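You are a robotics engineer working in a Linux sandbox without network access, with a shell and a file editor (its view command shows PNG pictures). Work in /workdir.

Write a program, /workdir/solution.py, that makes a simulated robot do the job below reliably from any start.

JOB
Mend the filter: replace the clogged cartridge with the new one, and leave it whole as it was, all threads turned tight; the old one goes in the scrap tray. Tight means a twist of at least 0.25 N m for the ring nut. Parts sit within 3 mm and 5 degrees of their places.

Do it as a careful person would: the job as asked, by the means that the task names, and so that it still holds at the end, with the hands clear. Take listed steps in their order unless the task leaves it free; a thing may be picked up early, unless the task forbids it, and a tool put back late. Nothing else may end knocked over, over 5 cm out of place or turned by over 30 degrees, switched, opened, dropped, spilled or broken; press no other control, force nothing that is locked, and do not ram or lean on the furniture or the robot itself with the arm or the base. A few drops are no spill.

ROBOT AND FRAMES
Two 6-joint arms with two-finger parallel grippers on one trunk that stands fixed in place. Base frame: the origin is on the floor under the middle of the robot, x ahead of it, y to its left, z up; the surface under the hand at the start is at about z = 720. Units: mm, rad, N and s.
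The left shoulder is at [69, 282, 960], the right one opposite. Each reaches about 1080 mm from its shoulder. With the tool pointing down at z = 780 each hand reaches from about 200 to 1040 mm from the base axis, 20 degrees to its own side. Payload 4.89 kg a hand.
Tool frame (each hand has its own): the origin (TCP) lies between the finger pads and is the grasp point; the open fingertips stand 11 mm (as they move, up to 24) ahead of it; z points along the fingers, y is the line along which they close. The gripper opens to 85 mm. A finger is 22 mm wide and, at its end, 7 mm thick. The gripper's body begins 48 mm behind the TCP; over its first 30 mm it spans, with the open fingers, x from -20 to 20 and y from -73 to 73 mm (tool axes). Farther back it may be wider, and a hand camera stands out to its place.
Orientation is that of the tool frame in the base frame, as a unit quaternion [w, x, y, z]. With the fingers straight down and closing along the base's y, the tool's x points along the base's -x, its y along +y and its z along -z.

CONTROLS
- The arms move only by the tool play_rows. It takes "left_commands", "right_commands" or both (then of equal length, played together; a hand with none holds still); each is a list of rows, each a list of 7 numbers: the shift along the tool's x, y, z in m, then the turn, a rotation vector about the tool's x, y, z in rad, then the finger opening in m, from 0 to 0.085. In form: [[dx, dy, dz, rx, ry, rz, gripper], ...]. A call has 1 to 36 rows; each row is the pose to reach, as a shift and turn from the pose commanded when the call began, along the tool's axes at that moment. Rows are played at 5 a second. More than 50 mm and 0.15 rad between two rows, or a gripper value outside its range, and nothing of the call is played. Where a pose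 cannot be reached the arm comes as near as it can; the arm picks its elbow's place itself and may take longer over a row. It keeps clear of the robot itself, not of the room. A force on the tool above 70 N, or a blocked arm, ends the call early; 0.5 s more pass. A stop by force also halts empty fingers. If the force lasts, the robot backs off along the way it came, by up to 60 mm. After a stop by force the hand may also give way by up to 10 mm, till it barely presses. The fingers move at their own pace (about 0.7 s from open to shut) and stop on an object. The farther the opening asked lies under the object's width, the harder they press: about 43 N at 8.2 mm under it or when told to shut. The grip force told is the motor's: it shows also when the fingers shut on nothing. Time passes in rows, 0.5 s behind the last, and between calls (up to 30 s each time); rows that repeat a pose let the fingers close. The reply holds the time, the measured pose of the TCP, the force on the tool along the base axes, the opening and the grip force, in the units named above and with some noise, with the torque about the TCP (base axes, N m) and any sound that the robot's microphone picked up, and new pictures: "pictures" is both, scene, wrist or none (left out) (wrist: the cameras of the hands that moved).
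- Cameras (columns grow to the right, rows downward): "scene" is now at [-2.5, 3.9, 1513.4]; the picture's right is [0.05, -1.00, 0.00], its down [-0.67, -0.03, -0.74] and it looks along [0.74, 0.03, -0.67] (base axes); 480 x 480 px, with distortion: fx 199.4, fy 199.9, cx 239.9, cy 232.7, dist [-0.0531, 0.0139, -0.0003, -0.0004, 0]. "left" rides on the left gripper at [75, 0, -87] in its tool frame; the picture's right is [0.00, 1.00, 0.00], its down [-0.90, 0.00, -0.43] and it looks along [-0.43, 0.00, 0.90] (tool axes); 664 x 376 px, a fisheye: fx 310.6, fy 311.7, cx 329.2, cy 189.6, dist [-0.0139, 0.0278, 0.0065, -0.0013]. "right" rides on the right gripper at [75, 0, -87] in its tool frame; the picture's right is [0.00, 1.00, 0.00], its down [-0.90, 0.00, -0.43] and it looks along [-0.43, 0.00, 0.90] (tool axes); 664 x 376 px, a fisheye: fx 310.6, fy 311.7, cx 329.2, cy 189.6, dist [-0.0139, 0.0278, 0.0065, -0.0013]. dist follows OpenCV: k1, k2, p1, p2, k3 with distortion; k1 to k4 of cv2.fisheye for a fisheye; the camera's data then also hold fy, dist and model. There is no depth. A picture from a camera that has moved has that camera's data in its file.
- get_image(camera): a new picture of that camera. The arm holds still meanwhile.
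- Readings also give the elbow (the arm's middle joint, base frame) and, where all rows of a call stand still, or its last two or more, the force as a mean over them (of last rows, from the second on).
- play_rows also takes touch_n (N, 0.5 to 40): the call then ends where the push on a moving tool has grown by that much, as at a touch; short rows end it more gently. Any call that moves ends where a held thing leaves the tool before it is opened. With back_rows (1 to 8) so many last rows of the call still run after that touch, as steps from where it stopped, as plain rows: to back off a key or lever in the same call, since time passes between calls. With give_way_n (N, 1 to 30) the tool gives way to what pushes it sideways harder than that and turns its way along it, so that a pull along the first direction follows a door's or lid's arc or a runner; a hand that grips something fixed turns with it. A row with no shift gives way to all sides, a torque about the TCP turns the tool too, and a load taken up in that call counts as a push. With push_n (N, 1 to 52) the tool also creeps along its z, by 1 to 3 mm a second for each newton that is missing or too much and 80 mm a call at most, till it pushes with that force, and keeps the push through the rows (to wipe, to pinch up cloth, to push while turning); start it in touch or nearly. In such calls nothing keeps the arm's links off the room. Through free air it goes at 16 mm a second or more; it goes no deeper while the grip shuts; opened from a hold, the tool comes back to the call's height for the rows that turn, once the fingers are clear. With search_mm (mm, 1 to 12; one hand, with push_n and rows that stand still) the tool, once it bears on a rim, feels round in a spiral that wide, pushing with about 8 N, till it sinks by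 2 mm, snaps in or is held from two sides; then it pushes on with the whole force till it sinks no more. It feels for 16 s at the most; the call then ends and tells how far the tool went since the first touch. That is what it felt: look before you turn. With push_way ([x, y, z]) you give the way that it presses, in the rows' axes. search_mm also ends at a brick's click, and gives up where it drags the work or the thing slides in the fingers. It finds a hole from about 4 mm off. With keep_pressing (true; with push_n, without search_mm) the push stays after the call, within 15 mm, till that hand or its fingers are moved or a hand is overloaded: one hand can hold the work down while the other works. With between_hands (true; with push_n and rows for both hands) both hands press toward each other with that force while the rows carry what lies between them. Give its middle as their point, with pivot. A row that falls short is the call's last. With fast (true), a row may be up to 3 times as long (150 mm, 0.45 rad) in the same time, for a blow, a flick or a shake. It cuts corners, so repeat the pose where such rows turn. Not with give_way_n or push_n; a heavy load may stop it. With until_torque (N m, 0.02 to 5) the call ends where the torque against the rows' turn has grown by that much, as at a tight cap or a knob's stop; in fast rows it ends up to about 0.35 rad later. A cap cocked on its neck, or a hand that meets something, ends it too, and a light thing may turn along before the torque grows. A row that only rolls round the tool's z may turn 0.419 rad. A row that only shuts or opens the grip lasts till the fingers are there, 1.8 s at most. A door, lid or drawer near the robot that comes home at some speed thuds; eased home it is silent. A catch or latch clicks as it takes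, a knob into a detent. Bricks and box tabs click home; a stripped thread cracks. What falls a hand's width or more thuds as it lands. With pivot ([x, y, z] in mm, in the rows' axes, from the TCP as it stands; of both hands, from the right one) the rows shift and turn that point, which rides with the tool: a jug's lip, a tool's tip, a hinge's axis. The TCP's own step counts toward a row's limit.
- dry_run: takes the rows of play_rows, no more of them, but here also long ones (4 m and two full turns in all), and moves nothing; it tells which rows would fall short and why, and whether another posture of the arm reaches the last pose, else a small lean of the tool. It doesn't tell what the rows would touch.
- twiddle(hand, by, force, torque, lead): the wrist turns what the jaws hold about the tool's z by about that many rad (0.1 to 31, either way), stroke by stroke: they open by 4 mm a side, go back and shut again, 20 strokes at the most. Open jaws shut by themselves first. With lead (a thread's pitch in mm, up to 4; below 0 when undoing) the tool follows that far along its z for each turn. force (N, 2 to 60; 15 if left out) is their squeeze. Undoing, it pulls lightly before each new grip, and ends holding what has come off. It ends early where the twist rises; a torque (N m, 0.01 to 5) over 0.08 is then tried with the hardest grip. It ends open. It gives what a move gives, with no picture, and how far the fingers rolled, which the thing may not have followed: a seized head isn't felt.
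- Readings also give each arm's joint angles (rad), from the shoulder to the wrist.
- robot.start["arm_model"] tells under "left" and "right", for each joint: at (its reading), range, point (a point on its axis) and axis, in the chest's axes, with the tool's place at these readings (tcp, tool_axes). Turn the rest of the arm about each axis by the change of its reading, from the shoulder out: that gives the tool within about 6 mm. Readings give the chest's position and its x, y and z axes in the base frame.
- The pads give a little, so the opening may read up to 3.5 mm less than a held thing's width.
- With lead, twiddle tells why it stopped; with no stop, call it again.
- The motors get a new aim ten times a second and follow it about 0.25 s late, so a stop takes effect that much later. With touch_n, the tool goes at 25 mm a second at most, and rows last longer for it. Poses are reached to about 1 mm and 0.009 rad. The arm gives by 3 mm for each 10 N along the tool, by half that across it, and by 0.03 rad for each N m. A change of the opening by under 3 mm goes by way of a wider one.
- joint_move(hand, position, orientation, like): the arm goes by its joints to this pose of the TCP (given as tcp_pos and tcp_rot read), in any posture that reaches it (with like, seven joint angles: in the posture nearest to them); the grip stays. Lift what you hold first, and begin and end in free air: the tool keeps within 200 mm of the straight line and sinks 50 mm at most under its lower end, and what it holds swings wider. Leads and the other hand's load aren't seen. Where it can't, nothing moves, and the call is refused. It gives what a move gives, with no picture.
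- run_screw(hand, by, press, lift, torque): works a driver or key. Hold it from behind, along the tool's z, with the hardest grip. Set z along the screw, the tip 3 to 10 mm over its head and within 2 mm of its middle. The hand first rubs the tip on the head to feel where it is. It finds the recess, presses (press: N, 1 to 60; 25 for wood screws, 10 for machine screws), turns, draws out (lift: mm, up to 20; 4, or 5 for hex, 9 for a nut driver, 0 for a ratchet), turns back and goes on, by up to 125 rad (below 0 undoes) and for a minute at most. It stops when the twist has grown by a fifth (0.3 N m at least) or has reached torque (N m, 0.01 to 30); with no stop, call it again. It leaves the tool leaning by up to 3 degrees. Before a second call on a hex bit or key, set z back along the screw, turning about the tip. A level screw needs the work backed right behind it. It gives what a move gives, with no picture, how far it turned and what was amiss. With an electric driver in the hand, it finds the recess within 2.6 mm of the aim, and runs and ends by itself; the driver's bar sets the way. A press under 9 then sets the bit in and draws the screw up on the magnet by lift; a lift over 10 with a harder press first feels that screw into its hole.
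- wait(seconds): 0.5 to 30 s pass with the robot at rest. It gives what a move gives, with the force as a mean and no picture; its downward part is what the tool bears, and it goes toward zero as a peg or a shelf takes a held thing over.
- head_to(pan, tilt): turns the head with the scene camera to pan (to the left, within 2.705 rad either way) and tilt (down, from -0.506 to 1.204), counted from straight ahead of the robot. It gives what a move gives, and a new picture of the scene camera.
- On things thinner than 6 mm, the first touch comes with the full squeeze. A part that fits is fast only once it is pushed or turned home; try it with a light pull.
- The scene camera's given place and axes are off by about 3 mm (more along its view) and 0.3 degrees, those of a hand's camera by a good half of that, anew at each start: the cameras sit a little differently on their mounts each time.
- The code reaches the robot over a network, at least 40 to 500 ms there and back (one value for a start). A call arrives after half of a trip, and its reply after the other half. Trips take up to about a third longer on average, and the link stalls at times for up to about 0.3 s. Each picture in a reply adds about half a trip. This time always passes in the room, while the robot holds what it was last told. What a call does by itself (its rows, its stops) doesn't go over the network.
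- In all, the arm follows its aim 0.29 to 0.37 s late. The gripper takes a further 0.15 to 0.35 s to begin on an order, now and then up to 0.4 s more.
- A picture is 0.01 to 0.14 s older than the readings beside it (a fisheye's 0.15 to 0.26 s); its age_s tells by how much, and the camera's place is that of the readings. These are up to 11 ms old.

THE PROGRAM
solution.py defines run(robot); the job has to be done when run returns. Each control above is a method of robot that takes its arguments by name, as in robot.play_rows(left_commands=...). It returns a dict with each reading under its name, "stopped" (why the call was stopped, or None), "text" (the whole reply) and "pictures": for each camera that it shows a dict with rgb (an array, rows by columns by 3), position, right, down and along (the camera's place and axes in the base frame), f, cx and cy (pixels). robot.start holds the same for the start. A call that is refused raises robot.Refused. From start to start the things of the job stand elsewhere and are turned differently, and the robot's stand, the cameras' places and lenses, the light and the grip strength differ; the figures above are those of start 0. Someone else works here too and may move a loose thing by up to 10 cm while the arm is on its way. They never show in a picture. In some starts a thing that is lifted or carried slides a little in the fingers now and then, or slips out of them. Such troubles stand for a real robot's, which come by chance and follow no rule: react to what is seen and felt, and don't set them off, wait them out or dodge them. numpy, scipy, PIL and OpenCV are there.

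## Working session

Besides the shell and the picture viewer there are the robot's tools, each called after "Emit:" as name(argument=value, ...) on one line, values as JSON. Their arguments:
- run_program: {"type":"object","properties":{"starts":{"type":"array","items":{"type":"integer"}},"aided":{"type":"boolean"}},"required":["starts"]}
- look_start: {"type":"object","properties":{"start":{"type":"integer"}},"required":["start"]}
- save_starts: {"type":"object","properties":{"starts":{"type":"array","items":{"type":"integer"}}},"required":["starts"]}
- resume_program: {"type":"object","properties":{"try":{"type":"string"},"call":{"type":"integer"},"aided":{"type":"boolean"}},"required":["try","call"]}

Start 0 reads:
time: 0.0
left_tcp_pos: [542.7, 316.4, 1064.7]
left_tcp_rot: [0.0, 0.0, 1.0, 0.0]
left_force: [0.5, 0.7, 0.0]
left_moment: [-0.01, -0.01, 0.02]
left_opening: 85.4
left_grip_force: 0.0
left_joint angles: [-0.063, -0.021, 0.0, 1.792, 1.772, 1.571, -0.065]
left_elbow: [49.0, 413.6, 1385.4]
right_tcp_pos: [522.1, -204.4, 1051.2]
right_tcp_rot: [0.0, 0.0, 1.0, 0.0]
right_force: [0.3, 1.0, 0.6]
right_moment: [0.03, 0.0, 0.01]
right_opening: 85.0
right_grip_force: 0.1
right_joint angles: [0.171, 0.024, 0.0, 1.782, 1.806, 1.571, 0.171]
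right_elbow: [68.1, -412.4, 1385.4]
chest position: [0.0, 0.0, 960.0]
chest axes: [[1.0, 0.0, 0.0], [0.0, 1.0, 0.0], [0.0, 0.0, 1.0]]
head pan, tilt: [0.045, 0.733]
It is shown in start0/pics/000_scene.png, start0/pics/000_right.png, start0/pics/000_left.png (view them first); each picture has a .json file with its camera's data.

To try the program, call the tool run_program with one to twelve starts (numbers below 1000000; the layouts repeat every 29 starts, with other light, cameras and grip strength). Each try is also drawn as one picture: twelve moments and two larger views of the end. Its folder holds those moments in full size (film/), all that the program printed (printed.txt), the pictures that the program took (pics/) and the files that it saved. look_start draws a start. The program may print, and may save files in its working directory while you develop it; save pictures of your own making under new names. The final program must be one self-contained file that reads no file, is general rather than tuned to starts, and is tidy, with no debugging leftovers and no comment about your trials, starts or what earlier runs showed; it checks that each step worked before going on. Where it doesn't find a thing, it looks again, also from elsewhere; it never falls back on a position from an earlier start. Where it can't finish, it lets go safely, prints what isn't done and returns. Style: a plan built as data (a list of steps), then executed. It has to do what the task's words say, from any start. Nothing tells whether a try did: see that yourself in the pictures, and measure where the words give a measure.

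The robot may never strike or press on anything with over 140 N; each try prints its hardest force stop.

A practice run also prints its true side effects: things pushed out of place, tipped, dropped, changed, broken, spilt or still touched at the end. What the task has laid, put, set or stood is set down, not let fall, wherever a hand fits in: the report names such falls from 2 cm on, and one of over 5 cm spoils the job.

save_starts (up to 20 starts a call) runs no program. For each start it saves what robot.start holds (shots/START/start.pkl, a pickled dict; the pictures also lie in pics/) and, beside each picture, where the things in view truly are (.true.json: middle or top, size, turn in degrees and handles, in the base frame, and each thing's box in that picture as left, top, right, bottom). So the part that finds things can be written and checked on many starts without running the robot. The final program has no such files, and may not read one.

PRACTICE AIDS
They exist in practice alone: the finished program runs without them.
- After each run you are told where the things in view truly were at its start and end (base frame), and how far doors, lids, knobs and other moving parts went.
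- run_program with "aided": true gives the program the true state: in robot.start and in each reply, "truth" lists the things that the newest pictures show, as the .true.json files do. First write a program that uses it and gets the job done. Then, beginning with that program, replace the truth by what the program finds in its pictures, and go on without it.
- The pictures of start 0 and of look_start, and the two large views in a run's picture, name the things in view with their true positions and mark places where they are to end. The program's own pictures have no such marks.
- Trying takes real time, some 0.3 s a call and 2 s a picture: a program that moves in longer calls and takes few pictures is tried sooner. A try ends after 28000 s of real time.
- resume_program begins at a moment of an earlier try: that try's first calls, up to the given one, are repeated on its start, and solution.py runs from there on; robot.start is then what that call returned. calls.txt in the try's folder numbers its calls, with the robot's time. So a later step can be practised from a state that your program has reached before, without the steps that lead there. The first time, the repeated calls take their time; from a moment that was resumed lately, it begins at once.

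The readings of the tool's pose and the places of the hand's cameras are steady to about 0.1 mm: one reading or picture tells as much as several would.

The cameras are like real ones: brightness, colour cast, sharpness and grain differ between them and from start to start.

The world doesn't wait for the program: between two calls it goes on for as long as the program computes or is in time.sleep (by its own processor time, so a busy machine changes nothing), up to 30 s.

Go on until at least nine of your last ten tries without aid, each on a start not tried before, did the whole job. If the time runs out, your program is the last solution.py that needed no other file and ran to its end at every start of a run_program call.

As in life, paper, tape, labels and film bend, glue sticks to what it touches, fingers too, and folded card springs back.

```bash
cd /workdir; ls -laR . | head -50; cat start0/pics/*.json
```

```text
.:
total 16
drwxr-xr-x  4 agent agent 4096 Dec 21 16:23 .
drwxr-xr-x 22 root  root  4096 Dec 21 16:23 ..
drwxr-xr-x  2 agent agent 4096 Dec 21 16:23 pics
drwxr-xr-x  3 agent agent 4096 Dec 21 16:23 start0

./pics:
total 8
drwxr-xr-x 2 agent agent 4096 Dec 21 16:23 .
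drwxr-xr-x 4 agent agent 4096 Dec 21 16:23 ..

./start0:
total 12
drwxr-xr-x 3 agent agent 4096 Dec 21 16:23 .
drwxr-xr-x 4 agent agent 4096 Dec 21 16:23 ..
drwxr-xr-x 2 agent agent 4096 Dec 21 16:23 pics

./start0/pics:
total 968
drwxr-xr-x 2 agent agent   4096 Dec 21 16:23 .
drwxr-xr-x 3 agent agent   4096 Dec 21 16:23 ..
-rw-r--r-- 1 agent agent    269 Jan  1  1970 000_left.json
-rw-r--r-- 1 agent agent 333930 Jan  1  1970 000_left.png
-rw-r--r-- 1 agent agent    272 Jan  1  1970 000_right.json
-rw-r--r-- 1 agent agent 342061 Jan  1  1970 000_right.png
-rw-r--r-- 1 agent agent    273 Jan  1  1970 000_scene.json
-rw-r--r-- 1 agent agent 287907 Jan  1  1970 000_scene.png
{"position": [467.5, 316.3, 1151.3], "right": [-0.0003, 1.0, 0.0009], "down": [0.9024, -0.0001, 0.431], "along": [0.431, 0.0008, -0.9024], "f": 310.6, "cx": 329.2, "cy": 189.6, "fy": 311.7, "dist": [-0.0139, 0.0278, 0.0065, -0.0013], "model": "fisheye", "age_s": 0.258}{"position": [446.0, -204.9, 1137.8], "right": [-0.0004, 1.0, 0.0013], "down": [0.9022, -0.0003, 0.4314], "along": [0.4314, 0.0014, -0.9022], "f": 310.6, "cx": 329.2, "cy": 189.6, "fy": 311.7, "dist": [-0.0139, 0.0278, 0.0065, -0.0013], "model": "fisheye", "age_s": 0.244}{"position": [-2.5, 3.9, 1513.4], "right": [0.0459, -0.9989, 0.0], "down": [-0.6686, -0.0308, -0.7429], "along": [0.7422, 0.0341, -0.6693], "f": 199.4, "cx": 239.9, "cy": 232.7, "fy": 199.9, "dist": [-0.0531, 0.0139, -0.0003, -0.0004, 0], "model": "radial", "age_s": 0.023}
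```

View /workdir/start0/pics/000_scene.png

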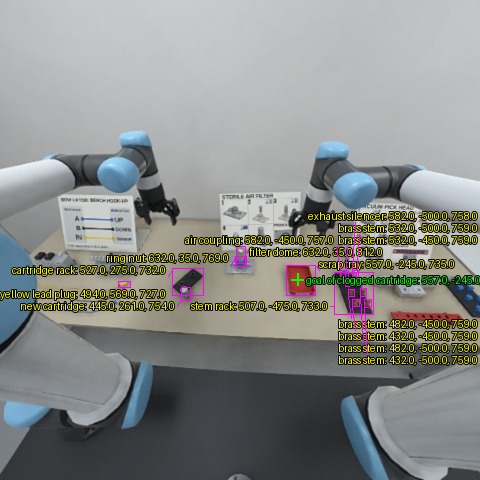

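View /workdir/start0/pics/000_right.png

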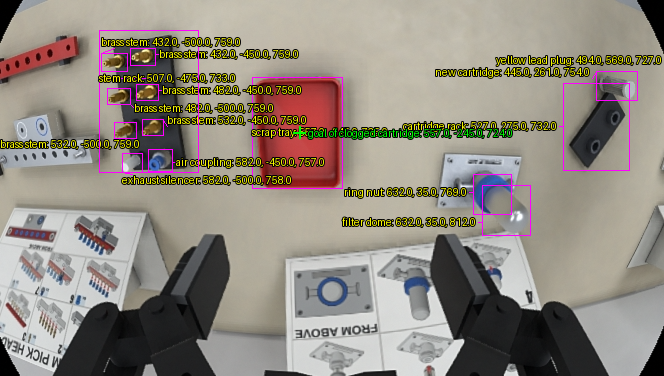

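View /workdir/start0/pics/000_left.png

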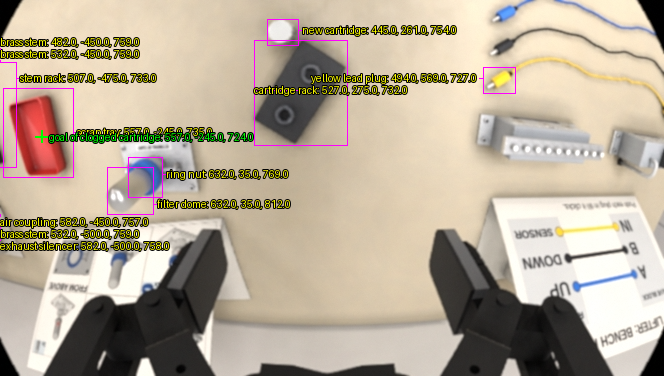

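Emit:
save_starts(starts=[0,1,2,3,4,5,6,7,8,9,10,11,12,13,14,15,16,17,18,19])

```text
shots/0: start.pkl, pics/000_scene.true.json, pics/000_right.true.json, pics/000_left.true.json
shots/1: start.pkl, pics/000_scene.true.json, pics/000_right.true.json, pics/000_left.true.json
shots/2: start.pkl, pics/000_scene.true.json, pics/000_right.true.json, pics/000_left.true.json
shots/3: start.pkl, pics/000_scene.true.json, pics/000_right.true.json, pics/000_left.true.json
shots/4: start.pkl, pics/000_scene.true.json, pics/000_right.true.json, pics/000_left.true.json
shots/5: start.pkl, pics/000_scene.true.json, pics/000_right.true.json, pics/000_left.true.json
shots/6: start.pkl, pics/000_scene.true.json, pics/000_right.true.json, pics/000_left.true.json
shots/7: start.pkl, pics/000_scene.true.json, pics/000_right.true.json, pics/000_left.true.json
shots/8: start.pkl, pics/000_scene.true.json, pics/000_right.true.json, pics/000_left.true.json
shots/9: start.pkl, pics/000_scene.true.json, pics/000_right.true.json, pics/000_left.true.json
shots/10: start.pkl, pics/000_scene.true.json, pics/000_right.true.json, pics/000_left.true.json
shots/11: start.pkl, pics/000_scene.true.json, pics/000_right.true.json, pics/000_left.true.json
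shots/12: start.pkl, pics/000_scene.true.json, pics/000_right.true.json, pics/000_left.true.json
shots/13: start.pkl, pics/000_scene.true.json, pics/000_right.true.json, pics/000_left.true.json
shots/14: start.pkl, pics/000_scene.true.json, pics/000_right.true.json, pics/000_left.true.json
shots/15: start.pkl, pics/000_scene.true.json, pics/000_right.true.json, pics/000_left.true.json
shots/16: start.pkl, pics/000_scene.true.json, pics/000_right.true.json, pics/000_left.true.json
shots/17: start.pkl, pics/000_scene.true.json, pics/000_right.true.json, pics/000_left.true.json
shots/18: start.pkl, pics/000_scene.true.json, pics/000_right.true.json, pics/000_left.true.json
shots/19: start.pkl, pics/000_scene.true.json, pics/000_right.true.json, pics/000_left.true.json
```

```bash
cd /workdir; nproc; free -g; python3 -c "import cv2, scipy, numpy, sys; print(cv2.__version__, scipy.__version__, numpy.__version__, sys.version)"; pip list 2>/dev/null | head -50
```

```text
2
               total        used        free      shared  buff/cache   available
Mem:               3           0           3           0           0           3
Swap:              0           0           0
4.12.0 1.16.1 2.3.5 3.13.15 (main, Aug  5 2026, 12:25:43) [GCC 15.3.0]
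```

Emit:
save_starts(starts=[20,21,22,23,24,25,26,27,28,29,30,31,32,33,34,35,36,37,38,39])

```text
shots/20: start.pkl, pics/000_scene.true.json, pics/000_right.true.json, pics/000_left.true.json
shots/21: start.pkl, pics/000_scene.true.json, pics/000_right.true.json, pics/000_left.true.json
shots/22: start.pkl, pics/000_scene.true.json, pics/000_right.true.json, pics/000_left.true.json
shots/23: start.pkl, pics/000_scene.true.json, pics/000_right.true.json, pics/000_left.true.json
shots/24: start.pkl, pics/000_scene.true.json, pics/000_right.true.json, pics/000_left.true.json
shots/25: start.pkl, pics/000_scene.true.json, pics/000_right.true.json, pics/000_left.true.json
shots/26: start.pkl, pics/000_scene.true.json, pics/000_right.true.json, pics/000_left.true.json
shots/27: start.pkl, pics/000_scene.true.json, pics/000_right.true.json, pics/000_left.true.json
shots/28: start.pkl, pics/000_scene.true.json, pics/000_right.true.json, pics/000_left.true.json
shots/29: start.pkl, pics/000_scene.true.json, pics/000_right.true.json, pics/000_left.true.json
shots/30: start.pkl, pics/000_scene.true.json, pics/000_right.true.json, pics/000_left.true.json
shots/31: start.pkl, pics/000_scene.true.json, pics/000_right.true.json, pics/000_left.true.json
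shots/32: start.pkl, pics/000_scene.true.json, pics/000_right.true.json, pics/000_left.true.json
shots/33: start.pkl, pics/000_scene.true.json, pics/000_right.true.json, pics/000_left.true.json
shots/34: start.pkl, pics/000_scene.true.json, pics/000_right.true.json, pics/000_left.true.json
shots/35: start.pkl, pics/000_scene.true.json, pics/000_right.true.json, pics/000_left.true.json
shots/36: start.pkl, pics/000_scene.true.json, pics/000_right.true.json, pics/000_left.true.json
shots/37: start.pkl, pics/000_scene.true.json, pics/000_right.true.json, pics/000_left.true.json
shots/38: start.pkl, pics/000_scene.true.json, pics/000_right.true.json, pics/000_left.true.json
shots/39: start.pkl, pics/000_scene.true.json, pics/000_right.true.json, pics/000_left.true.json
```

```bash
cd /workdir; ls -R shots/0; for f in shots/0/pics/*.true.json; do echo $f; cat $f; echo; done; python3 -c "
import pickle
d=pickle.load(open('shots/0/start.pkl','rb'))
for k,v in d.items():
    if k=='pictures':
        for c,p in v.items(): print(c,{kk:(vv if kk!='rgb' else vv.shape) for kk,vv in p.items()})
    else: print(k,repr(v))
"
```

```text
shots/0:
pics
start.pkl

shots/0/pics:
000_left.json
000_left.png
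000_left.true.json
000_right.json
000_right.png
000_right.true.json
000_scene.json
000_scene.png
000_scene.true.json
shots/0/pics/000_left.true.json
{"time_s": 0.0, "things": [{"name": "filter dome", "centre": [632.0, 35.0, 812.0], "size": [45.0, 45.0, 84.0], "yaw": -90.0, "tilt": 0, "foot_top_z": [770.0, 854.0], "box": [107, 167, 153, 214]}, {"name": "new cartridge", "centre": [445.0, 261.0, 754.0], "size": [28.0, 28.0, 69.0], "yaw": -76.0, "tilt": 0, "foot_top_z": [720.0, 789.0], "box": [267, 19, 298, 45]}, {"name": "ring nut", "centre": [632.0, 35.0, 769.0], "size": [56.0, 56.0, 19.0], "yaw": -90.0, "tilt": 0, "foot_top_z": [760.0, 779.0], "box": [128, 157, 162, 197]}, {"name": "scrap tray", "top": [557.0, -245.0, 724.0], "size": [104.0, 144.0], "yaw": -90.0}, {"name": "scrap tray", "centre": [557.0, -245.0, 735.0], "size": [110.0, 150.0, 30.0], "yaw": -90.0, "tilt": 0, "foot_top_z": [720.0, 750.0], "box": [3, 88, 73, 177]}, {"name": "cartridge rack", "centre": [527.0, 275.0, 732.0], "size": [70.0, 130.0, 25.0], "yaw": -123.0, "tilt": 0, "foot_top_z": [720.0, 745.0], "box": [254, 40, 347, 145]}, {"name": "brass stem", "centre": [532.0, -450.0, 759.0], "size": [18.0, 18.0, 54.0], "yaw": -90.0, "tilt": 0, "foot_top_z": [732.0, 786.0], "box": [-35, 131, -17, 143]}, {"name": "brass stem", "centre": [482.0, -450.0, 759.0], "size": [18.0, 18.0, 54.0], "yaw": -90.0, "tilt": 0, "foot_top_z": [732.0, 786.0], "box": [-33, 109, -23, 120]}, {"name": "air coupling", "centre": [582.0, -450.0, 757.0], "size": [26.0, 26.0, 39.0], "yaw": -90.0, "tilt": 0, "foot_top_z": [738.0, 777.0], "box": [-26, 150, -9, 166]}, {"name": "brass stem", "centre": [432.0, -450.0, 759.0], "size": [18.0, 18.0, 54.0], "yaw": -90.0, "tilt": 0, "foot_top_z": [732.0, 786.0]}, {"name": "brass stem", "centre":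 [532.0, -500.0, 759.0], "size": [18.0, 18.0, 54.0], "yaw": -90.0, "tilt": 0, "foot_top_z": [732.0, 786.0], "box": [-35, 134, -29, 143]}, {"name": "exhaust silencer", "centre": [582.0, -500.0, 758.0], "size": [17.0, 17.0, 48.0], "yaw": -90.0, "tilt": 0, "foot_top_z": [734.0, 782.0], "box": [-36, 154, -22, 167]}, {"name": "brass stem", "centre": [482.0, -500.0, 759.0], "size": [18.0, 18.0, 54.0], "yaw": -90.0, "tilt": 0, "foot_top_z": [732.0, 786.0]}, {"name": "stem rack", "centre": [507.0, -475.0, 733.0], "size": [100.0, 200.0, 26.0], "yaw": -90.0, "tilt": 0, "foot_top_z": [720.0, 746.0], "box": [-36, 62, 16, 167]}, {"name": "yellow lead plug", "centre": [494.0, 569.0, 727.0], "size": [17.0, 15.0, 48.0], "yaw": -146.0, "tilt": 90, "foot_top_z": [720.0, 735.0], "box": [483, 67, 515, 93]}, {"name": "brass stem", "centre": [432.0, -500.0, 759.0], "size": [18.0, 18.0, 54.0], "yaw": -90.0, "tilt": 0, "foot_top_z": [732.0, 786.0]}]}
shots/0/pics/000_right.true.json
{"time_s": 0.0, "things": [{"name": "filter dome", "centre": [632.0, 35.0, 812.0], "size": [45.0, 45.0, 84.0], "yaw": -90.0, "tilt": 0, "foot_top_z": [770.0, 854.0], "box": [482, 185, 530, 235]}, {"name": "new cartridge", "centre": [445.0, 261.0, 754.0], "size": [28.0, 28.0, 69.0], "yaw": -76.0, "tilt": 0, "foot_top_z": [720.0, 789.0], "box": [596, 71, 637, 100]}, {"name": "ring nut", "centre": [632.0, 35.0, 769.0], "size": [56.0, 56.0, 19.0], "yaw": -90.0, "tilt": 0, "foot_top_z": [760.0, 779.0], "box": [473, 174, 511, 214]}, {"name": "scrap tray", "top": [557.0, -245.0, 724.0], "size": [104.0, 144.0], "yaw": -90.0}, {"name": "scrap tray", "centre": [557.0, -245.0, 735.0], "size": [110.0, 150.0, 30.0], "yaw": -90.0, "tilt": 0, "foot_top_z": [720.0, 750.0], "box": [252, 77, 342, 188]}, {"name": "cartridge rack", "centre":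 [527.0, 275.0, 732.0], "size": [70.0, 130.0, 25.0], "yaw": -123.0, "tilt": 0, "foot_top_z": [720.0, 745.0], "box": [563, 83, 629, 170]}, {"name": "brass stem", "centre": [532.0, -450.0, 759.0], "size": [18.0, 18.0, 54.0], "yaw": -90.0, "tilt": 0, "foot_top_z": [732.0, 786.0], "box": [142, 119, 163, 135]}, {"name": "brass stem", "centre": [482.0, -450.0, 759.0], "size": [18.0, 18.0, 54.0], "yaw": -90.0, "tilt": 0, "foot_top_z": [732.0, 786.0], "box": [136, 84, 158, 100]}, {"name": "air coupling", "centre": [582.0, -450.0, 757.0], "size": [26.0, 26.0, 39.0], "yaw": -90.0, "tilt": 0, "foot_top_z": [738.0, 777.0], "box": [148, 149, 172, 171]}, {"name": "brass stem", "centre": [432.0, -450.0, 759.0], "size": [18.0, 18.0, 54.0], "yaw": -90.0, "tilt": 0, "foot_top_z": [732.0, 786.0], "box": [130, 48, 155, 65]}, {"name": "brass stem", "centre": [532.0, -500.0, 759.0], "size": [18.0, 18.0, 54.0], "yaw": -90.0, "tilt": 0, "foot_top_z": [732.0, 786.0], "box": [114, 122, 136, 138]}, {"name": "exhaust silencer", "centre": [582.0, -500.0, 758.0], "size": [17.0, 17.0, 48.0], "yaw": -90.0, "tilt": 0, "foot_top_z": [734.0, 782.0], "box": [122, 153, 142, 172]}, {"name": "brass stem", "centre": [482.0, -500.0, 759.0], "size": [18.0, 18.0, 54.0], "yaw": -90.0, "tilt": 0, "foot_top_z": [732.0, 786.0], "box": [107, 88, 130, 104]}, {"name": "stem rack", "centre": [507.0, -475.0, 733.0], "size": [100.0, 200.0, 26.0], "yaw": -90.0, "tilt": 0, "foot_top_z": [720.0, 746.0], "box": [99, 30, 198, 172]}, {"name": "yellow lead plug", "centre": [494.0, 569.0, 727.0], "size": [17.0, 15.0, 48.0], "yaw": -146.0, "tilt": 90, "foot_top_z": [720.0, 735.0], "box": [672, 117, 689, 136]}, {"name": "brass stem", "centre": [432.0, -500.0, 759.0], "size": [18.0, 18.0, 54.0], "yaw": -90.0, "tilt": 0, "foot_top_z":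 [732.0, 786.0], "box": [101, 53, 127, 71]}]}
shots/0/pics/000_scene.true.json
{"time_s": 0.0, "things": [{"name": "filter dome", "centre": [632.0, 35.0, 812.0], "size": [45.0, 45.0, 84.0], "yaw": -90.0, "tilt": 0, "foot_top_z": [770.0, 854.0], "box": [236, 246, 245, 263]}, {"name": "new cartridge", "centre": [445.0, 261.0, 754.0], "size": [28.0, 28.0, 69.0], "yaw": -76.0, "tilt": 0, "foot_top_z": [720.0, 789.0], "box": [181, 287, 190, 300]}, {"name": "ring nut", "centre": [632.0, 35.0, 769.0], "size": [56.0, 56.0, 19.0], "yaw": -90.0, "tilt": 0, "foot_top_z": [760.0, 779.0], "box": [235, 256, 246, 266]}, {"name": "scrap tray", "top": [557.0, -245.0, 724.0], "size": [104.0, 144.0], "yaw": -90.0}, {"name": "scrap tray", "centre": [557.0, -245.0, 735.0], "size": [110.0, 150.0, 30.0], "yaw": -90.0, "tilt": 0, "foot_top_z": [720.0, 750.0], "box": [286, 265, 315, 295]}, {"name": "cartridge rack", "centre": [527.0, 275.0, 732.0], "size": [70.0, 130.0, 25.0], "yaw": -123.0, "tilt": 0, "foot_top_z": [720.0, 745.0], "box": [172, 268, 203, 295]}, {"name": "brass stem", "centre": [532.0, -450.0, 759.0], "size": [18.0, 18.0, 54.0], "yaw": -90.0, "tilt": 0, "foot_top_z": [732.0, 786.0], "box": [345, 278, 350, 286]}, {"name": "brass stem", "centre": [482.0, -450.0, 759.0], "size": [18.0, 18.0, 54.0], "yaw": -90.0, "tilt": 0, "foot_top_z": [732.0, 786.0], "box": [348, 289, 354, 296]}, {"name": "air coupling", "centre": [582.0, -450.0, 757.0], "size": [26.0, 26.0, 39.0], "yaw": -90.0, "tilt": 0, "foot_top_z": [738.0, 777.0], "box": [340, 270, 348, 278]}, {"name": "brass stem", "centre": [432.0, -450.0, 759.0], "size": [18.0, 18.0, 54.0], "yaw": -90.0, "tilt": 0, "foot_top_z": [732.0, 786.0], "box": [352, 299, 359, 306]}, {"name": "brass stem", "centre": [532.0, -500.0, 759.0], "size": [18.0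, 18.0, 54.0], "yaw": -90.0, "tilt": 0, "foot_top_z": [732.0, 786.0], "box": [356, 279, 362, 286]}, {"name": "exhaust silencer", "centre": [582.0, -500.0, 758.0], "size": [17.0, 17.0, 48.0], "yaw": -90.0, "tilt": 0, "foot_top_z": [734.0, 782.0], "box": [352, 270, 358, 277]}, {"name": "brass stem", "centre": [482.0, -500.0, 759.0], "size": [18.0, 18.0, 54.0], "yaw": -90.0, "tilt": 0, "foot_top_z": [732.0, 786.0], "box": [360, 288, 366, 296]}, {"name": "stem rack", "centre": [507.0, -475.0, 733.0], "size": [100.0, 200.0, 26.0], "yaw": -90.0, "tilt": 0, "foot_top_z": [720.0, 746.0], "box": [334, 272, 373, 314]}, {"name": "yellow lead plug", "centre": [494.0, 569.0, 727.0], "size": [17.0, 15.0, 48.0], "yaw": -146.0, "tilt": 90, "foot_top_z": [720.0, 735.0], "box": [118, 281, 130, 287]}, {"name": "brass stem", "centre": [432.0, -500.0, 759.0], "size": [18.0, 18.0, 54.0], "yaw": -90.0, "tilt": 0, "foot_top_z": [732.0, 786.0], "box": [364, 299, 371, 307]}]}
stopped None
text 'time: 0.0\nleft_tcp_pos: [542.7, 316.4, 1064.7]\nleft_tcp_rot: [0.0, 0.0, 1.0, 0.0]\nleft_force: [0.5, 0.7, 0.0]\nleft_moment: [-0.01, -0.01, 0.02]\nleft_opening: 85.4\nleft_grip_force: 0.0\nleft_joint angles: [-0.063, -0.021, 0.0, 1.792, 1.772, 1.571, -0.065]\nleft_elbow: [49.0, 413.6, 1385.4]\nright_tcp_pos: [522.1, -204.4, 1051.2]\nright_tcp_rot: [0.0, 0.0, 1.0, 0.0]\nright_force: [0.3, 1.0, 0.6]\nright_moment: [0.03, 0.0, 0.01]\nright_opening: 85.0\nright_grip_force: 0.1\nright_joint angles: [0.171, 0.024, 0.0, 1.782, 1.806, 1.571, 0.171]\nright_elbow: [68.1, -412.4, 1385.4]\nchest position: [0.0, 0.0, 960.0]\nchest axes: [[1.0, 0.0, 0.0], [0.0, 1.0, 0.0], [0.0, 0.0, 1.0]]\nhead pan, tilt: [0.045, 0.733]'
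time 0.0
left_tcp_pos [542.7, 316.4, 1064.7]
left_tcp_rot [0.0, 0.0, 1.0, 0.0]
left_force [0.5, 0.7, 0.0]
left_moment [-0.01, -0.01, 0.02]
left_opening 85.4
left_grip_force 0.0
left_joint angles [-0.063, -0.021, 0.0, 1.792, 1.772, 1.571, -0.065]
left_elbow [49.0, 413.6, 1385.4]
right_tcp_pos [522.1, -204.4, 1051.2]
right_tcp_rot [0.0, 0.0, 1.0, 0.0]
right_force [0.3, 1.0, 0.6]
right_moment [0.03, 0.0, 0.01]
right_opening 85.0
right_grip_force 0.1
right_joint angles [0.171, 0.024, 0.0, 1.782, 1.806, 1.571, 0.171]
right_elbow [68.1, -412.4, 1385.4]
chest position [0.0, 0.0, 960.0]
chest axes [[1.0, 0.0, 0.0], [0.0, 1.0, 0.0], [0.0, 0.0, 1.0]]
head pan, tilt [0.045, 0.733]
scene {'position': array([  -2.5,    3.9, 1513.4]), 'right': array([ 0.0459, -0.9989,  0.    ]), 'down': array([-0.6686, -0.0308, -0.7429]), 'along': array([ 0.7422,  0.0341, -0.6693]), 'f': 199.4, 'cx': 239.9, 'cy': 232.7, 'fy': 199.9, 'dist': array([-0.0531,  0.0139, -0.0003, -0.0004,  0.    ]), 'model': 'radial', 'age_s': 0.023, 'rgb': (480, 480, 3)}
right {'position': array([ 446. , -204.9, 1137.8]), 'right': array([-4.0e-04,  1.0e+00,  1.3e-03]), 'down': array([ 9.022e-01, -3.000e-04,  4.314e-01]), 'along': array([ 0.4314,  0.0014, -0.9022]), 'f': 310.6, 'cx': 329.2, 'cy': 189.6, 'fy': 311.7, 'dist': array([-0.0139,  0.0278,  0.0065, -0.0013]), 'model': 'fisheye', 'age_s': 0.244, 'rgb': (376, 664, 3)}
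left {'position': array([ 467.5,  316.3, 1151.3]), 'right': array([-3.e-04,  1.e+00,  9.e-04]), 'down': array([ 9.024e-01, -1.000e-04,  4.310e-01]), 'along': array([ 4.310e-01,  8.000e-04, -9.024e-01]), 'f': 310.6, 'cx': 329.2, 'cy': 189.6, 'fy': 311.7, 'dist': array([-0.0139,  0.0278,  0.0065, -0.0013]), 'model': 'fisheye', 'age_s': 0.258, 'rgb': (376, 664, 3)}
arm_model {'left': {'at': [-0.0637, -0.02129, 0.0, 1.79315, 1.77203, 1.5708, -0.0637], 'range': [[-2.96706, 2.96706], [-1.65806, 1.95477], [0.0, 0.0], [0.03491, 2.86234], [-1.15192, 4.76475], [-2.96706, 2.96706], [-3.05433, 3.05433]], 'point': [[60.0, 420.0, 0.0], [68.8, 282.3, 0.0], [68.8, 282.3, 0.0], [51.4, 412.4, 424.9], [434.7, 436.9, 346.6], [442.8, 310.1, 346.6], [542.6, 316.5, 246.6]], 'axis': [[0.0, 0.0, -1.0], [-0.0637, 0.998, 0.0], [0.0, 0.0, 0.0], [-0.0637, 0.998, 0.0], [0.0637, -0.998, 0.0], [0.998, 0.0637, 0.0], [0.0, 0.0, 1.0]], 'slides': [False, False, False, False, False, False, False], 'tcp': [542.6, 316.5, 104.5], 'tool_axes': [[-1.0, 0.0, 0.0], [0.0, 1.0, 0.0], [0.0, 0.0, -1.0]]}, 'right': {'at': [0.17052, 0.02496, 0.0, 1.78146, 1.80676, 1.57045, 0.17069], 'range': [[-2.96706, 2.96706], [-1.65806, 1.95477], [0.0, 0.0], [0.03491, 2.86234], [-1.15192, 4.76475], [-2.96706, 2.96706], [-3.05433, 3.05433]], 'point': [[60.0, -420.0, 0.0], [36.6, -284.0, 0.0], [36.6, -284.0, 0.0], [69.2, -411.3, 424.9], [444.9, -346.6, 333.4], [423.3, -221.5, 333.4], [521.9, -204.5, 233.4]], 'axis': [[0.0, 0.0, 1.0], [-0.1697, 0.9855, 0.0], [0.0, 0.0, 0.0], [-0.1697, 0.9855, 0.0], [0.1697, -0.9855, 0.0], [-0.9855, -0.1697, -0.0003], [0.0002, 0.0003, -1.0]], 'slides': [False, False, False, False, False, False, False], 'tcp': [521.9, -204.4, 91.3], 'tool_axes': [[-1.0, 0.0001, -0.0002], [0.0001, 1.0, 0.0003], [0.0002, 0.0003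, -1.0]]}}
```

```bash
cd /workdir; cat > tab.py <<'E'
import json,pickle,glob,numpy as np
for s in range(40):
    d=pickle.load(open(f'shots/{s}/start.pkl','rb'))
    T={}
    for c in ['scene','left','right']:
        for t in json.load(open(f'shots/{s}/pics/000_{c}.true.json'))['things']:
            if 'centre' in t: T[t['name']]=t
    def f(n):
        t=T.get(n)
        return '%s y%.0f t%d'%([int(v) for v in t['centre']],t['yaw'],t['tilt']) if t else None
    print(s,'dome',f('filter dome'),'new',f('new cartridge'),'rack',f('cartridge rack'),'tray',f('scrap tray'),'L',np.round(d['left_tcp_pos']),'R',np.round(d['right_tcp_pos']),d['head pan, tilt'])
    print('    ',T['filter dome']['size'],T['ring nut']['size'],T['new cartridge']['size'],[n for n in T if n not in ('filter dome','new cartridge','ring nut','scrap tray','cartridge rack')], d['chest position'])
E
python3 tab.py
python3 -c "
from PIL import Image
W=Image.new('RGB',(480*4,480*3))
for i in range(12):
    W.paste(Image.open(f'shots/{i}/pics/000_scene.png'),(480*(i%4),480*(i//4)))
W.save('m.png')
"
```

```text
0 dome [632, 35, 812] y-90 t0 new [445, 261, 754] y-76 t0 rack [527, 275, 732] y-123 t0 tray [557, -245, 735] y-90 t0 L [ 543.  316. 1065.] R [ 522. -204. 1051.] [0.045, 0.733]
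     [45.0, 45.0, 84.0] [56.0, 56.0, 19.0] [28.0, 28.0, 69.0] ['brass stem', 'air coupling', 'exhaust silencer', 'stem rack', 'yellow lead plug'] [0.0, 0.0, 960.0]
1 dome [632, 85, 812] y-90 t0 new [444, 285, 754] y171 t0 rack [461, 352, 732] y-59 t0 tray [557, -195, 735] y-90 t0 L [ 644.  410. 1073.] R [ 539. -154. 1081.] [-0.003, 0.916]
     [45.0, 45.0, 84.0] [56.0, 56.0, 19.0] [28.0, 28.0, 69.0] ['brass stem', 'air coupling', 'filter leaflet', 'yellow lead plug', 'exhaust silencer', 'stem rack'] [-0.0, -0.0, 960.0]
2 dome [632, 35, 812] y-90 t0 new [563, 387, 754] y131 t0 rack [567, 305, 732] y-90 t0 tray [557, -245, 735] y-90 t0 L [ 646.  317. 1077.] R [ 536. -164. 1055.] [0.065, 0.881]
     [45.0, 45.0, 84.0] [56.0, 56.0, 19.0] [28.0, 28.0, 69.0] ['filter leaflet', 'brass stem', 'air coupling', 'exhaust silencer'] [0.0, -0.0, 959.9]
3 dome [632, 85, 812] y-90 t0 new [692, 206, 754] y-10 t0 rack [567, 355, 732] y-90 t0 tray [557, -195, 735] y-90 t0 L [ 689.  382. 1047.] R [ 645. -176. 1072.] [-0.117, 0.855]
     [45.0, 45.0, 84.0] [56.0, 56.0, 19.0] [28.0, 28.0, 69.0] ['filter leaflet', 'air coupling', 'brass stem', 'exhaust silencer', 'yellow lead plug', 'stem rack'] [-0.0, 0.1, 960.0]
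4 dome [632, 85, 812] y-90 t0 new [485, 425, 754] y-165 t0 rack [567, 355, 732] y-90 t0 tray [557, -195, 735] y-90 t0 L [ 590.  374. 1035.] R [ 533. -173. 1132.] [0.26, 0.757]
     [45.0, 45.0, 84.0] [56.0, 56.0, 19.0] [28.0, 28.0, 69.0] ['yellow lead plug', 'black hose plug', 'brass stem', 'air coupling', 'blue hose plug'] [-0.0, -0.0, 960.0]
5 dome [632, 35, 812] y-90 t0 new [610, 208, 754] y90 t0 rack [567, 305, 732] y-90 t0 tray [557, -245, 735] y-90 t0 L [ 620.  355. 1132.] R [ 533. -174. 1115.] [-0.066, 0.967]
     [45.0, 45.0, 84.0] [56.0, 56.0, 19.0] [28.0, 28.0, 69.0] ['filter leaflet'] [-0.1, -0.2, 960.1]
6 dome [632, 85, 812] y-90 t0 new [479, 370, 754] y-158 t0 rack [567, 355, 732] y-90 t0 tray [557, -195, 735] y-90 t0 L [ 591.  318. 1047.] R [ 611. -151. 1090.] [0.236, 0.808]
     [45.0, 45.0, 84.0] [56.0, 56.0, 19.0] [28.0, 28.0, 69.0] ['filter leaflet', 'air coupling', 'brass stem', 'exhaust silencer'] [0.0, -0.0, 960.0]
7 dome [632, -15, 812] y-90 t0 new [566, 343, 754] y101 t0 rack [567, 255, 732] y-90 t0 tray [557, -295, 735] y-90 t0 L [ 503.  247. 1117.] R [ 533. -172. 1093.] [0.089, 0.834]
     [45.0, 45.0, 84.0] [56.0, 56.0, 19.0] [28.0, 28.0, 69.0] [] [-0.2, -0.1, 959.9]
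8 dome [632, -15, 812] y-90 t0 new [591, 171, 754] y-155 t0 rack [567, 255, 732] y-90 t0 tray [557, -295, 735] y-90 t0 L [ 517.  217. 1078.] R [ 518. -212. 1117.] [-0.244, 0.944]
     [45.0, 45.0, 84.0] [56.0, 56.0, 19.0] [28.0, 28.0, 69.0] [] [0.1, -0.1, 960.1]
9 dome [632, 35, 812] y-90 t0 new [461, 273, 734] y149 t90 rack [537, 315, 732] y-121 t0 tray [557, -245, 735] y-90 t0 L [ 521.  206. 1133.] R [ 579. -231. 1083.] [0.049, 1.038]
     [45.0, 45.0, 84.0] [56.0, 56.0, 19.0] [28.0, 28.0, 69.0] ['air coupling', 'brass stem', 'exhaust silencer', 'stem rack'] [-0.1, 0.0, 960.1]
10 dome [632, 35, 812] y-90 t0 new [674, 177, 754] y-97 t0 rack [567, 305, 732] y-90 t0 tray [557, -245, 735] y-90 t0 L [ 630.  248. 1099.] R [ 498. -257. 1137.] [-0.211, 0.773]
     [45.0, 45.0, 84.0] [56.0, 56.0, 19.0] [28.0, 28.0, 69.0] ['brass stem', 'air coupling'] [-0.2, -0.0, 959.9]
11 dome [632, 35, 812] y-90 t0 new [580, 139, 754] y-177 t0 rack [567, 305, 732] y-90 t0 tray [557, -245, 735] y-90 t0 L [ 652.  287. 1060.] R [ 529. -280. 1102.] [-0.058, 0.953]
     [45.0, 45.0, 84.0] [56.0, 56.0, 19.0] [28.0, 28.0, 69.0] ['brass stem', 'air coupling', 'exhaust silencer', 'filter leaflet', 'stem rack'] [-0.1, 0.0, 959.8]
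12 dome [632, -15, 812] y-90 t0 new [604, 182, 754] y8 t0 rack [567, 255, 732] y-90 t0 tray [557, -295, 735] y-90 t0 L [ 527.  192. 1049.] R [ 552. -284. 1042.] [-0.033, 0.712]
     [45.0, 45.0, 84.0] [56.0, 56.0, 19.0] [28.0, 28.0, 69.0] ['air coupling', 'brass stem', 'exhaust silencer', 'stem rack', 'filter leaflet'] [0.1, 0.0, 960.0]
13 dome [632, 35, 812] y-90 t0 new [451, 261, 754] y90 t0 rack [567, 305, 732] y-90 t0 tray [557, -245, 735] y-90 t0 L [ 525.  197. 1111.] R [ 560. -196. 1060.] [0.049, 1.044]
     [45.0, 45.0, 84.0] [56.0, 56.0, 19.0] [28.0, 28.0, 69.0] ['filter leaflet', 'air coupling', 'brass stem', 'exhaust silencer', 'stem rack'] [0.1, -0.0, 960.0]
14 dome [632, 35, 812] y-90 t0 new [606, 153, 754] y-167 t0 rack [567, 305, 732] y-90 t0 tray [557, -245, 735] y-90 t0 L [ 662.  337. 1073.] R [ 524. -198. 1107.] [-0.082, 1.026]
     [45.0, 45.0, 84.0] [56.0, 56.0, 19.0] [28.0, 28.0, 69.0] ['filter leaflet', 'brass stem', 'air coupling'] [-0.0, -0.1, 960.1]
15 dome [632, 35, 812] y-90 t0 new [697, 169, 754] y23 t0 rack [567, 305, 732] y-90 t0 tray [557, -245, 735] y-90 t0 L [ 583.  300. 1126.] R [ 554. -260. 1075.] [0.162, 0.852]
     [45.0, 45.0, 84.0] [56.0, 56.0, 19.0] [28.0, 28.0, 69.0] ['air coupling', 'brass stem', 'exhaust silencer', 'stem rack'] [0.1, 0.1, 960.1]
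16 dome [632, 35, 812] y-90 t0 new [628, 173, 754] y1 t0 rack [567, 305, 732] y-90 t0 tray [557, -245, 735] y-90 t0 L [ 708.  336. 1036.] R [ 588. -259. 1122.] [-0.019, 0.888]
     [45.0, 45.0, 84.0] [56.0, 56.0, 19.0] [28.0, 28.0, 69.0] ['air coupling', 'brass stem', 'exhaust silencer', 'yellow lead plug'] [-0.0, -0.1, 960.1]
17 dome [632, 35, 812] y-90 t0 new [616, 103, 762] y4 t0 rack [567, 305, 732] y-90 t0 tray [557, -245, 735] y-90 t0 L [ 516.  219. 1051.] R [ 515. -222. 1076.] [0.089, 0.677]
     [45.0, 45.0, 84.0] [56.0, 56.0, 19.0] [28.0, 28.0, 69.0] ['brass stem', 'air coupling', 'filter leaflet', 'exhaust silencer', 'stem rack'] [0.0, 0.1, 960.0]
18 dome [632, 35, 812] y-90 t0 new [644, 168, 754] y-60 t0 rack [567, 305, 732] y-90 t0 tray [557, -245, 735] y-90 t0 L [ 530.  182. 1099.] R [ 619. -299. 1032.] [-0.031, 0.944]
     [45.0, 45.0, 84.0] [56.0, 56.0, 19.0] [28.0, 28.0, 69.0] ['air coupling', 'brass stem', 'exhaust silencer', 'stem rack', 'filter leaflet'] [0.0, -0.1, 960.0]
19 dome [632, -15, 812] y-90 t0 new [683, 94, 754] y-98 t0 rack [567, 255, 732] y-90 t0 tray [557, -295, 735] y-90 t0 L [ 674.  281. 1056.] R [ 655. -302. 1038.] [-0.136, 0.916]
     [45.0, 45.0, 84.0] [56.0, 56.0, 19.0] [28.0, 28.0, 69.0] ['air coupling', 'brass stem', 'filter leaflet', 'exhaust silencer', 'stem rack'] [-0.1, 0.1, 960.0]
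20 dome [632, 35, 812] y-90 t0 new [635, 119, 754] y162 t0 rack [567, 305, 732] y-90 t0 tray [557, -245, 735] y-90 t0 L [ 521.  207. 1119.] R [ 592. -210. 1070.] [-0.323, 0.834]
     [45.0, 45.0, 84.0] [56.0, 56.0, 19.0] [28.0, 28.0, 69.0] ['air coupling', 'brass stem', 'exhaust silencer', 'stem rack', 'filter leaflet'] [0.2, 0.1, 960.1]
21 dome [632, 35, 812] y-90 t0 new [692, 281, 734] y25 t90 rack [612, 344, 732] y-57 t0 tray [557, -245, 735] y-90 t0 L [ 530.  323. 1043.] R [ 525. -195. 1124.] [0.087, 0.869]
     [45.0, 45.0, 84.0] [56.0, 56.0, 19.0] [28.0, 28.0, 69.0] ['yellow lead plug', 'black hose plug', 'blue hose plug', 'filter leaflet', 'brass stem'] [-0.1, -0.0, 959.9]
22 dome [632, 85, 812] y-90 t0 new [669, 225, 734] y-114 t90 rack [567, 279, 732] y-117 t0 tray [557, -195, 735] y-90 t0 L [ 612.  288. 1089.] R [ 546. -126. 1097.] [-0.14, 0.885]
     [45.0, 45.0, 84.0] [56.0, 56.0, 19.0] [28.0, 28.0, 69.0] ['filter leaflet', 'brass stem', 'air coupling'] [0.0, -0.1, 960.1]
23 dome [632, 35, 812] y-90 t0 new [547, 390, 754] y69 t0 rack [567, 305, 732] y-90 t0 tray [557, -245, 735] y-90 t0 L [ 628.  262. 1123.] R [ 545. -130. 1100.] [0.11, 0.89]
     [45.0, 45.0, 84.0] [56.0, 56.0, 19.0] [28.0, 28.0, 69.0] ['filter leaflet'] [0.1, 0.0, 960.0]
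24 dome [632, 35, 812] y-90 t0 new [548, 318, 754] y-7 t0 rack [622, 263, 732] y-97 t0 tray [557, -245, 735] y-90 t0 L [ 554.  216. 1084.] R [ 681. -317. 1057.] [0.119, 0.85]
     [45.0, 45.0, 84.0] [56.0, 56.0, 19.0] [28.0, 28.0, 69.0] ['air coupling', 'brass stem', 'exhaust silencer', 'filter leaflet', 'stem rack'] [0.1, -0.1, 959.8]
25 dome [632, 35, 812] y-90 t0 new [560, 217, 754] y-102 t0 rack [567, 305, 732] y-90 t0 tray [557, -245, 735] y-90 t0 L [ 619.  354. 1060.] R [ 508. -236. 1131.] [-0.173, 1.037]
     [45.0, 45.0, 84.0] [56.0, 56.0, 19.0] [28.0, 28.0, 69.0] ['yellow lead plug', 'brass stem', 'black hose plug', 'air coupling'] [0.0, -0.2, 960.0]
26 dome [632, 35, 812] y-90 t0 new [667, 240, 754] y56 t0 rack [596, 268, 732] y-68 t0 tray [557, -245, 735] y-90 t0 L [ 523.  201. 1031.] R [ 620. -262. 1063.] [0.026, 0.887]
     [45.0, 45.0, 84.0] [56.0, 56.0, 19.0] [28.0, 28.0, 69.0] ['air coupling', 'brass stem', 'exhaust silencer', 'filter leaflet', 'stem rack'] [-0.1, 0.1, 960.1]
27 dome [632, 35, 812] y-90 t0 new [525, 323, 754] y134 t0 rack [594, 364, 732] y-61 t0 tray [557, -245, 735] y-90 t0 L [ 550.  298. 1124.] R [ 651. -206. 1070.] [0.037, 0.918]
     [45.0, 45.0, 84.0] [56.0, 56.0, 19.0] [28.0, 28.0, 69.0] ['air coupling', 'brass stem', 'filter leaflet', 'exhaust silencer'] [0.3, -0.0, 959.8]
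28 dome [632, 85, 812] y-90 t0 new [481, 364, 754] y104 t0 rack [567, 355, 732] y-90 t0 tray [557, -195, 735] y-90 t0 L [ 540.  371. 1035.] R [ 529. -185. 1132.] [0.164, 0.853]
     [45.0, 45.0, 84.0] [56.0, 56.0, 19.0] [28.0, 28.0, 69.0] ['yellow lead plug', 'black hose plug', 'blue hose plug', 'brass stem', 'air coupling'] [-0.2, -0.1, 960.0]
29 dome [632, 35, 812] y-90 t0 new [445, 261, 754] y-76 t0 rack [527, 275, 732] y-123 t0 tray [557, -245, 735] y-90 t0 L [ 599.  215. 1134.] R [ 618. -283. 1088.] [-0.021, 0.984]
     [45.0, 45.0, 84.0] [56.0, 56.0, 19.0] [28.0, 28.0, 69.0] ['air coupling', 'brass stem', 'exhaust silencer', 'stem rack', 'filter leaflet'] [0.2, -0.0, 959.9]
30 dome [632, 85, 812] y-90 t0 new [444, 285, 754] y171 t0 rack [461, 352, 732] y-59 t0 tray [557, -195, 735] y-90 t0 L [ 528.  301. 1034.] R [ 540. -149. 1055.] [-0.009, 0.895]
     [45.0, 45.0, 84.0] [56.0, 56.0, 19.0] [28.0, 28.0, 69.0] ['filter leaflet', 'brass stem', 'air coupling', 'exhaust silencer', 'stem rack'] [0.2, -0.1, 960.1]
31 dome [632, 35, 812] y-90 t0 new [563, 387, 754] y131 t0 rack [567, 305, 732] y-90 t0 tray [557, -245, 735] y-90 t0 L [ 522.  299. 1057.] R [ 626. -217. 1031.] [0.211, 0.932]
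     [45.0, 45.0, 84.0] [56.0, 56.0, 19.0] [28.0, 28.0, 69.0] ['air coupling', 'brass stem', 'exhaust silencer', 'stem rack', 'filter leaflet', 'yellow lead plug'] [0.1, -0.0, 960.0]
32 dome [632, 85, 812] y-90 t0 new [692, 206, 754] y-10 t0 rack [567, 355, 732] y-90 t0 tray [557, -195, 735] y-90 t0 L [ 605.  391. 1124.] R [ 610. -188. 1111.] [0.024, 0.876]
     [45.0, 45.0, 84.0] [56.0, 56.0, 19.0] [28.0, 28.0, 69.0] ['air coupling', 'brass stem', 'exhaust silencer', 'filter leaflet'] [-0.1, -0.2, 960.2]
33 dome [632, 85, 812] y-90 t0 new [485, 425, 754] y-165 t0 rack [567, 355, 732] y-90 t0 tray [557, -195, 735] y-90 t0 L [ 464.  314. 1124.] R [ 547. -123. 1056.] [0.164, 0.902]
     [45.0, 45.0, 84.0] [56.0, 56.0, 19.0] [28.0, 28.0, 69.0] ['brass stem', 'air coupling', 'exhaust silencer', 'stem rack'] [-0.0, -0.1, 960.2]
34 dome [632, 35, 812] y-90 t0 new [610, 208, 754] y90 t0 rack [567, 305, 732] y-90 t0 tray [557, -245, 735] y-90 t0 L [ 608.  348. 1058.] R [ 666. -302. 1048.] [-0.016, 0.869]
     [45.0, 45.0, 84.0] [56.0, 56.0, 19.0] [28.0, 28.0, 69.0] ['air coupling', 'brass stem', 'exhaust silencer', 'filter leaflet', 'stem rack', 'yellow lead plug'] [0.0, -0.0, 960.1]
35 dome [632, 85, 812] y-90 t0 new [479, 370, 754] y-158 t0 rack [567, 355, 732] y-90 t0 tray [557, -195, 735] y-90 t0 L [ 611.  354. 1128.] R [ 468.  -75. 1132.] [0.112, 0.951]
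     [45.0, 45.0, 84.0] [56.0, 56.0, 19.0] [28.0, 28.0, 69.0] [] [-0.1, -0.1, 960.1]
36 dome [632, -15, 812] y-90 t0 new [566, 343, 754] y101 t0 rack [567, 255, 732] y-90 t0 tray [557, -295, 735] y-90 t0 L [ 681.  253. 1044.] R [ 614. -273. 1092.] [0.075, 0.918]
     [45.0, 45.0, 84.0] [56.0, 56.0, 19.0] [28.0, 28.0, 69.0] ['filter leaflet', 'air coupling', 'brass stem', 'exhaust silencer'] [-0.1, -0.2, 959.9]
37 dome [632, -15, 812] y-90 t0 new [591, 171, 754] y-155 t0 rack [567, 255, 732] y-90 t0 tray [557, -295, 735] y-90 t0 L [ 524.  198. 1104.] R [ 681. -291. 1058.] [-0.152, 0.92]
     [45.0, 45.0, 84.0] [56.0, 56.0, 19.0] [28.0, 28.0, 69.0] ['air coupling', 'brass stem', 'exhaust silencer', 'stem rack'] [-0.1, -0.2, 960.0]
38 dome [632, 35, 812] y-90 t0 new [461, 273, 734] y149 t90 rack [537, 315, 732] y-121 t0 tray [557, -245, 735] y-90 t0 L [ 625.  331. 1037.] R [ 585. -236. 1068.] [-0.035, 0.908]
     [45.0, 45.0, 84.0] [56.0, 56.0, 19.0] [28.0, 28.0, 69.0] ['air coupling', 'brass stem', 'exhaust silencer', 'yellow lead plug', 'filter leaflet', 'stem rack'] [-0.0, -0.1, 959.9]
39 dome [632, 35, 812] y-90 t0 new [674, 177, 754] y-97 t0 rack [567, 305, 732] y-90 t0 tray [557, -245, 735] y-90 t0 L [ 600.  335. 1118.] R [ 499. -254. 1114.] [0.002, 0.93]
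     [45.0, 45.0, 84.0] [56.0, 56.0, 19.0] [28.0, 28.0, 69.0] ['brass stem', 'air coupling', 'exhaust silencer', 'stem rack'] [0.1, -0.1, 960.3]
```

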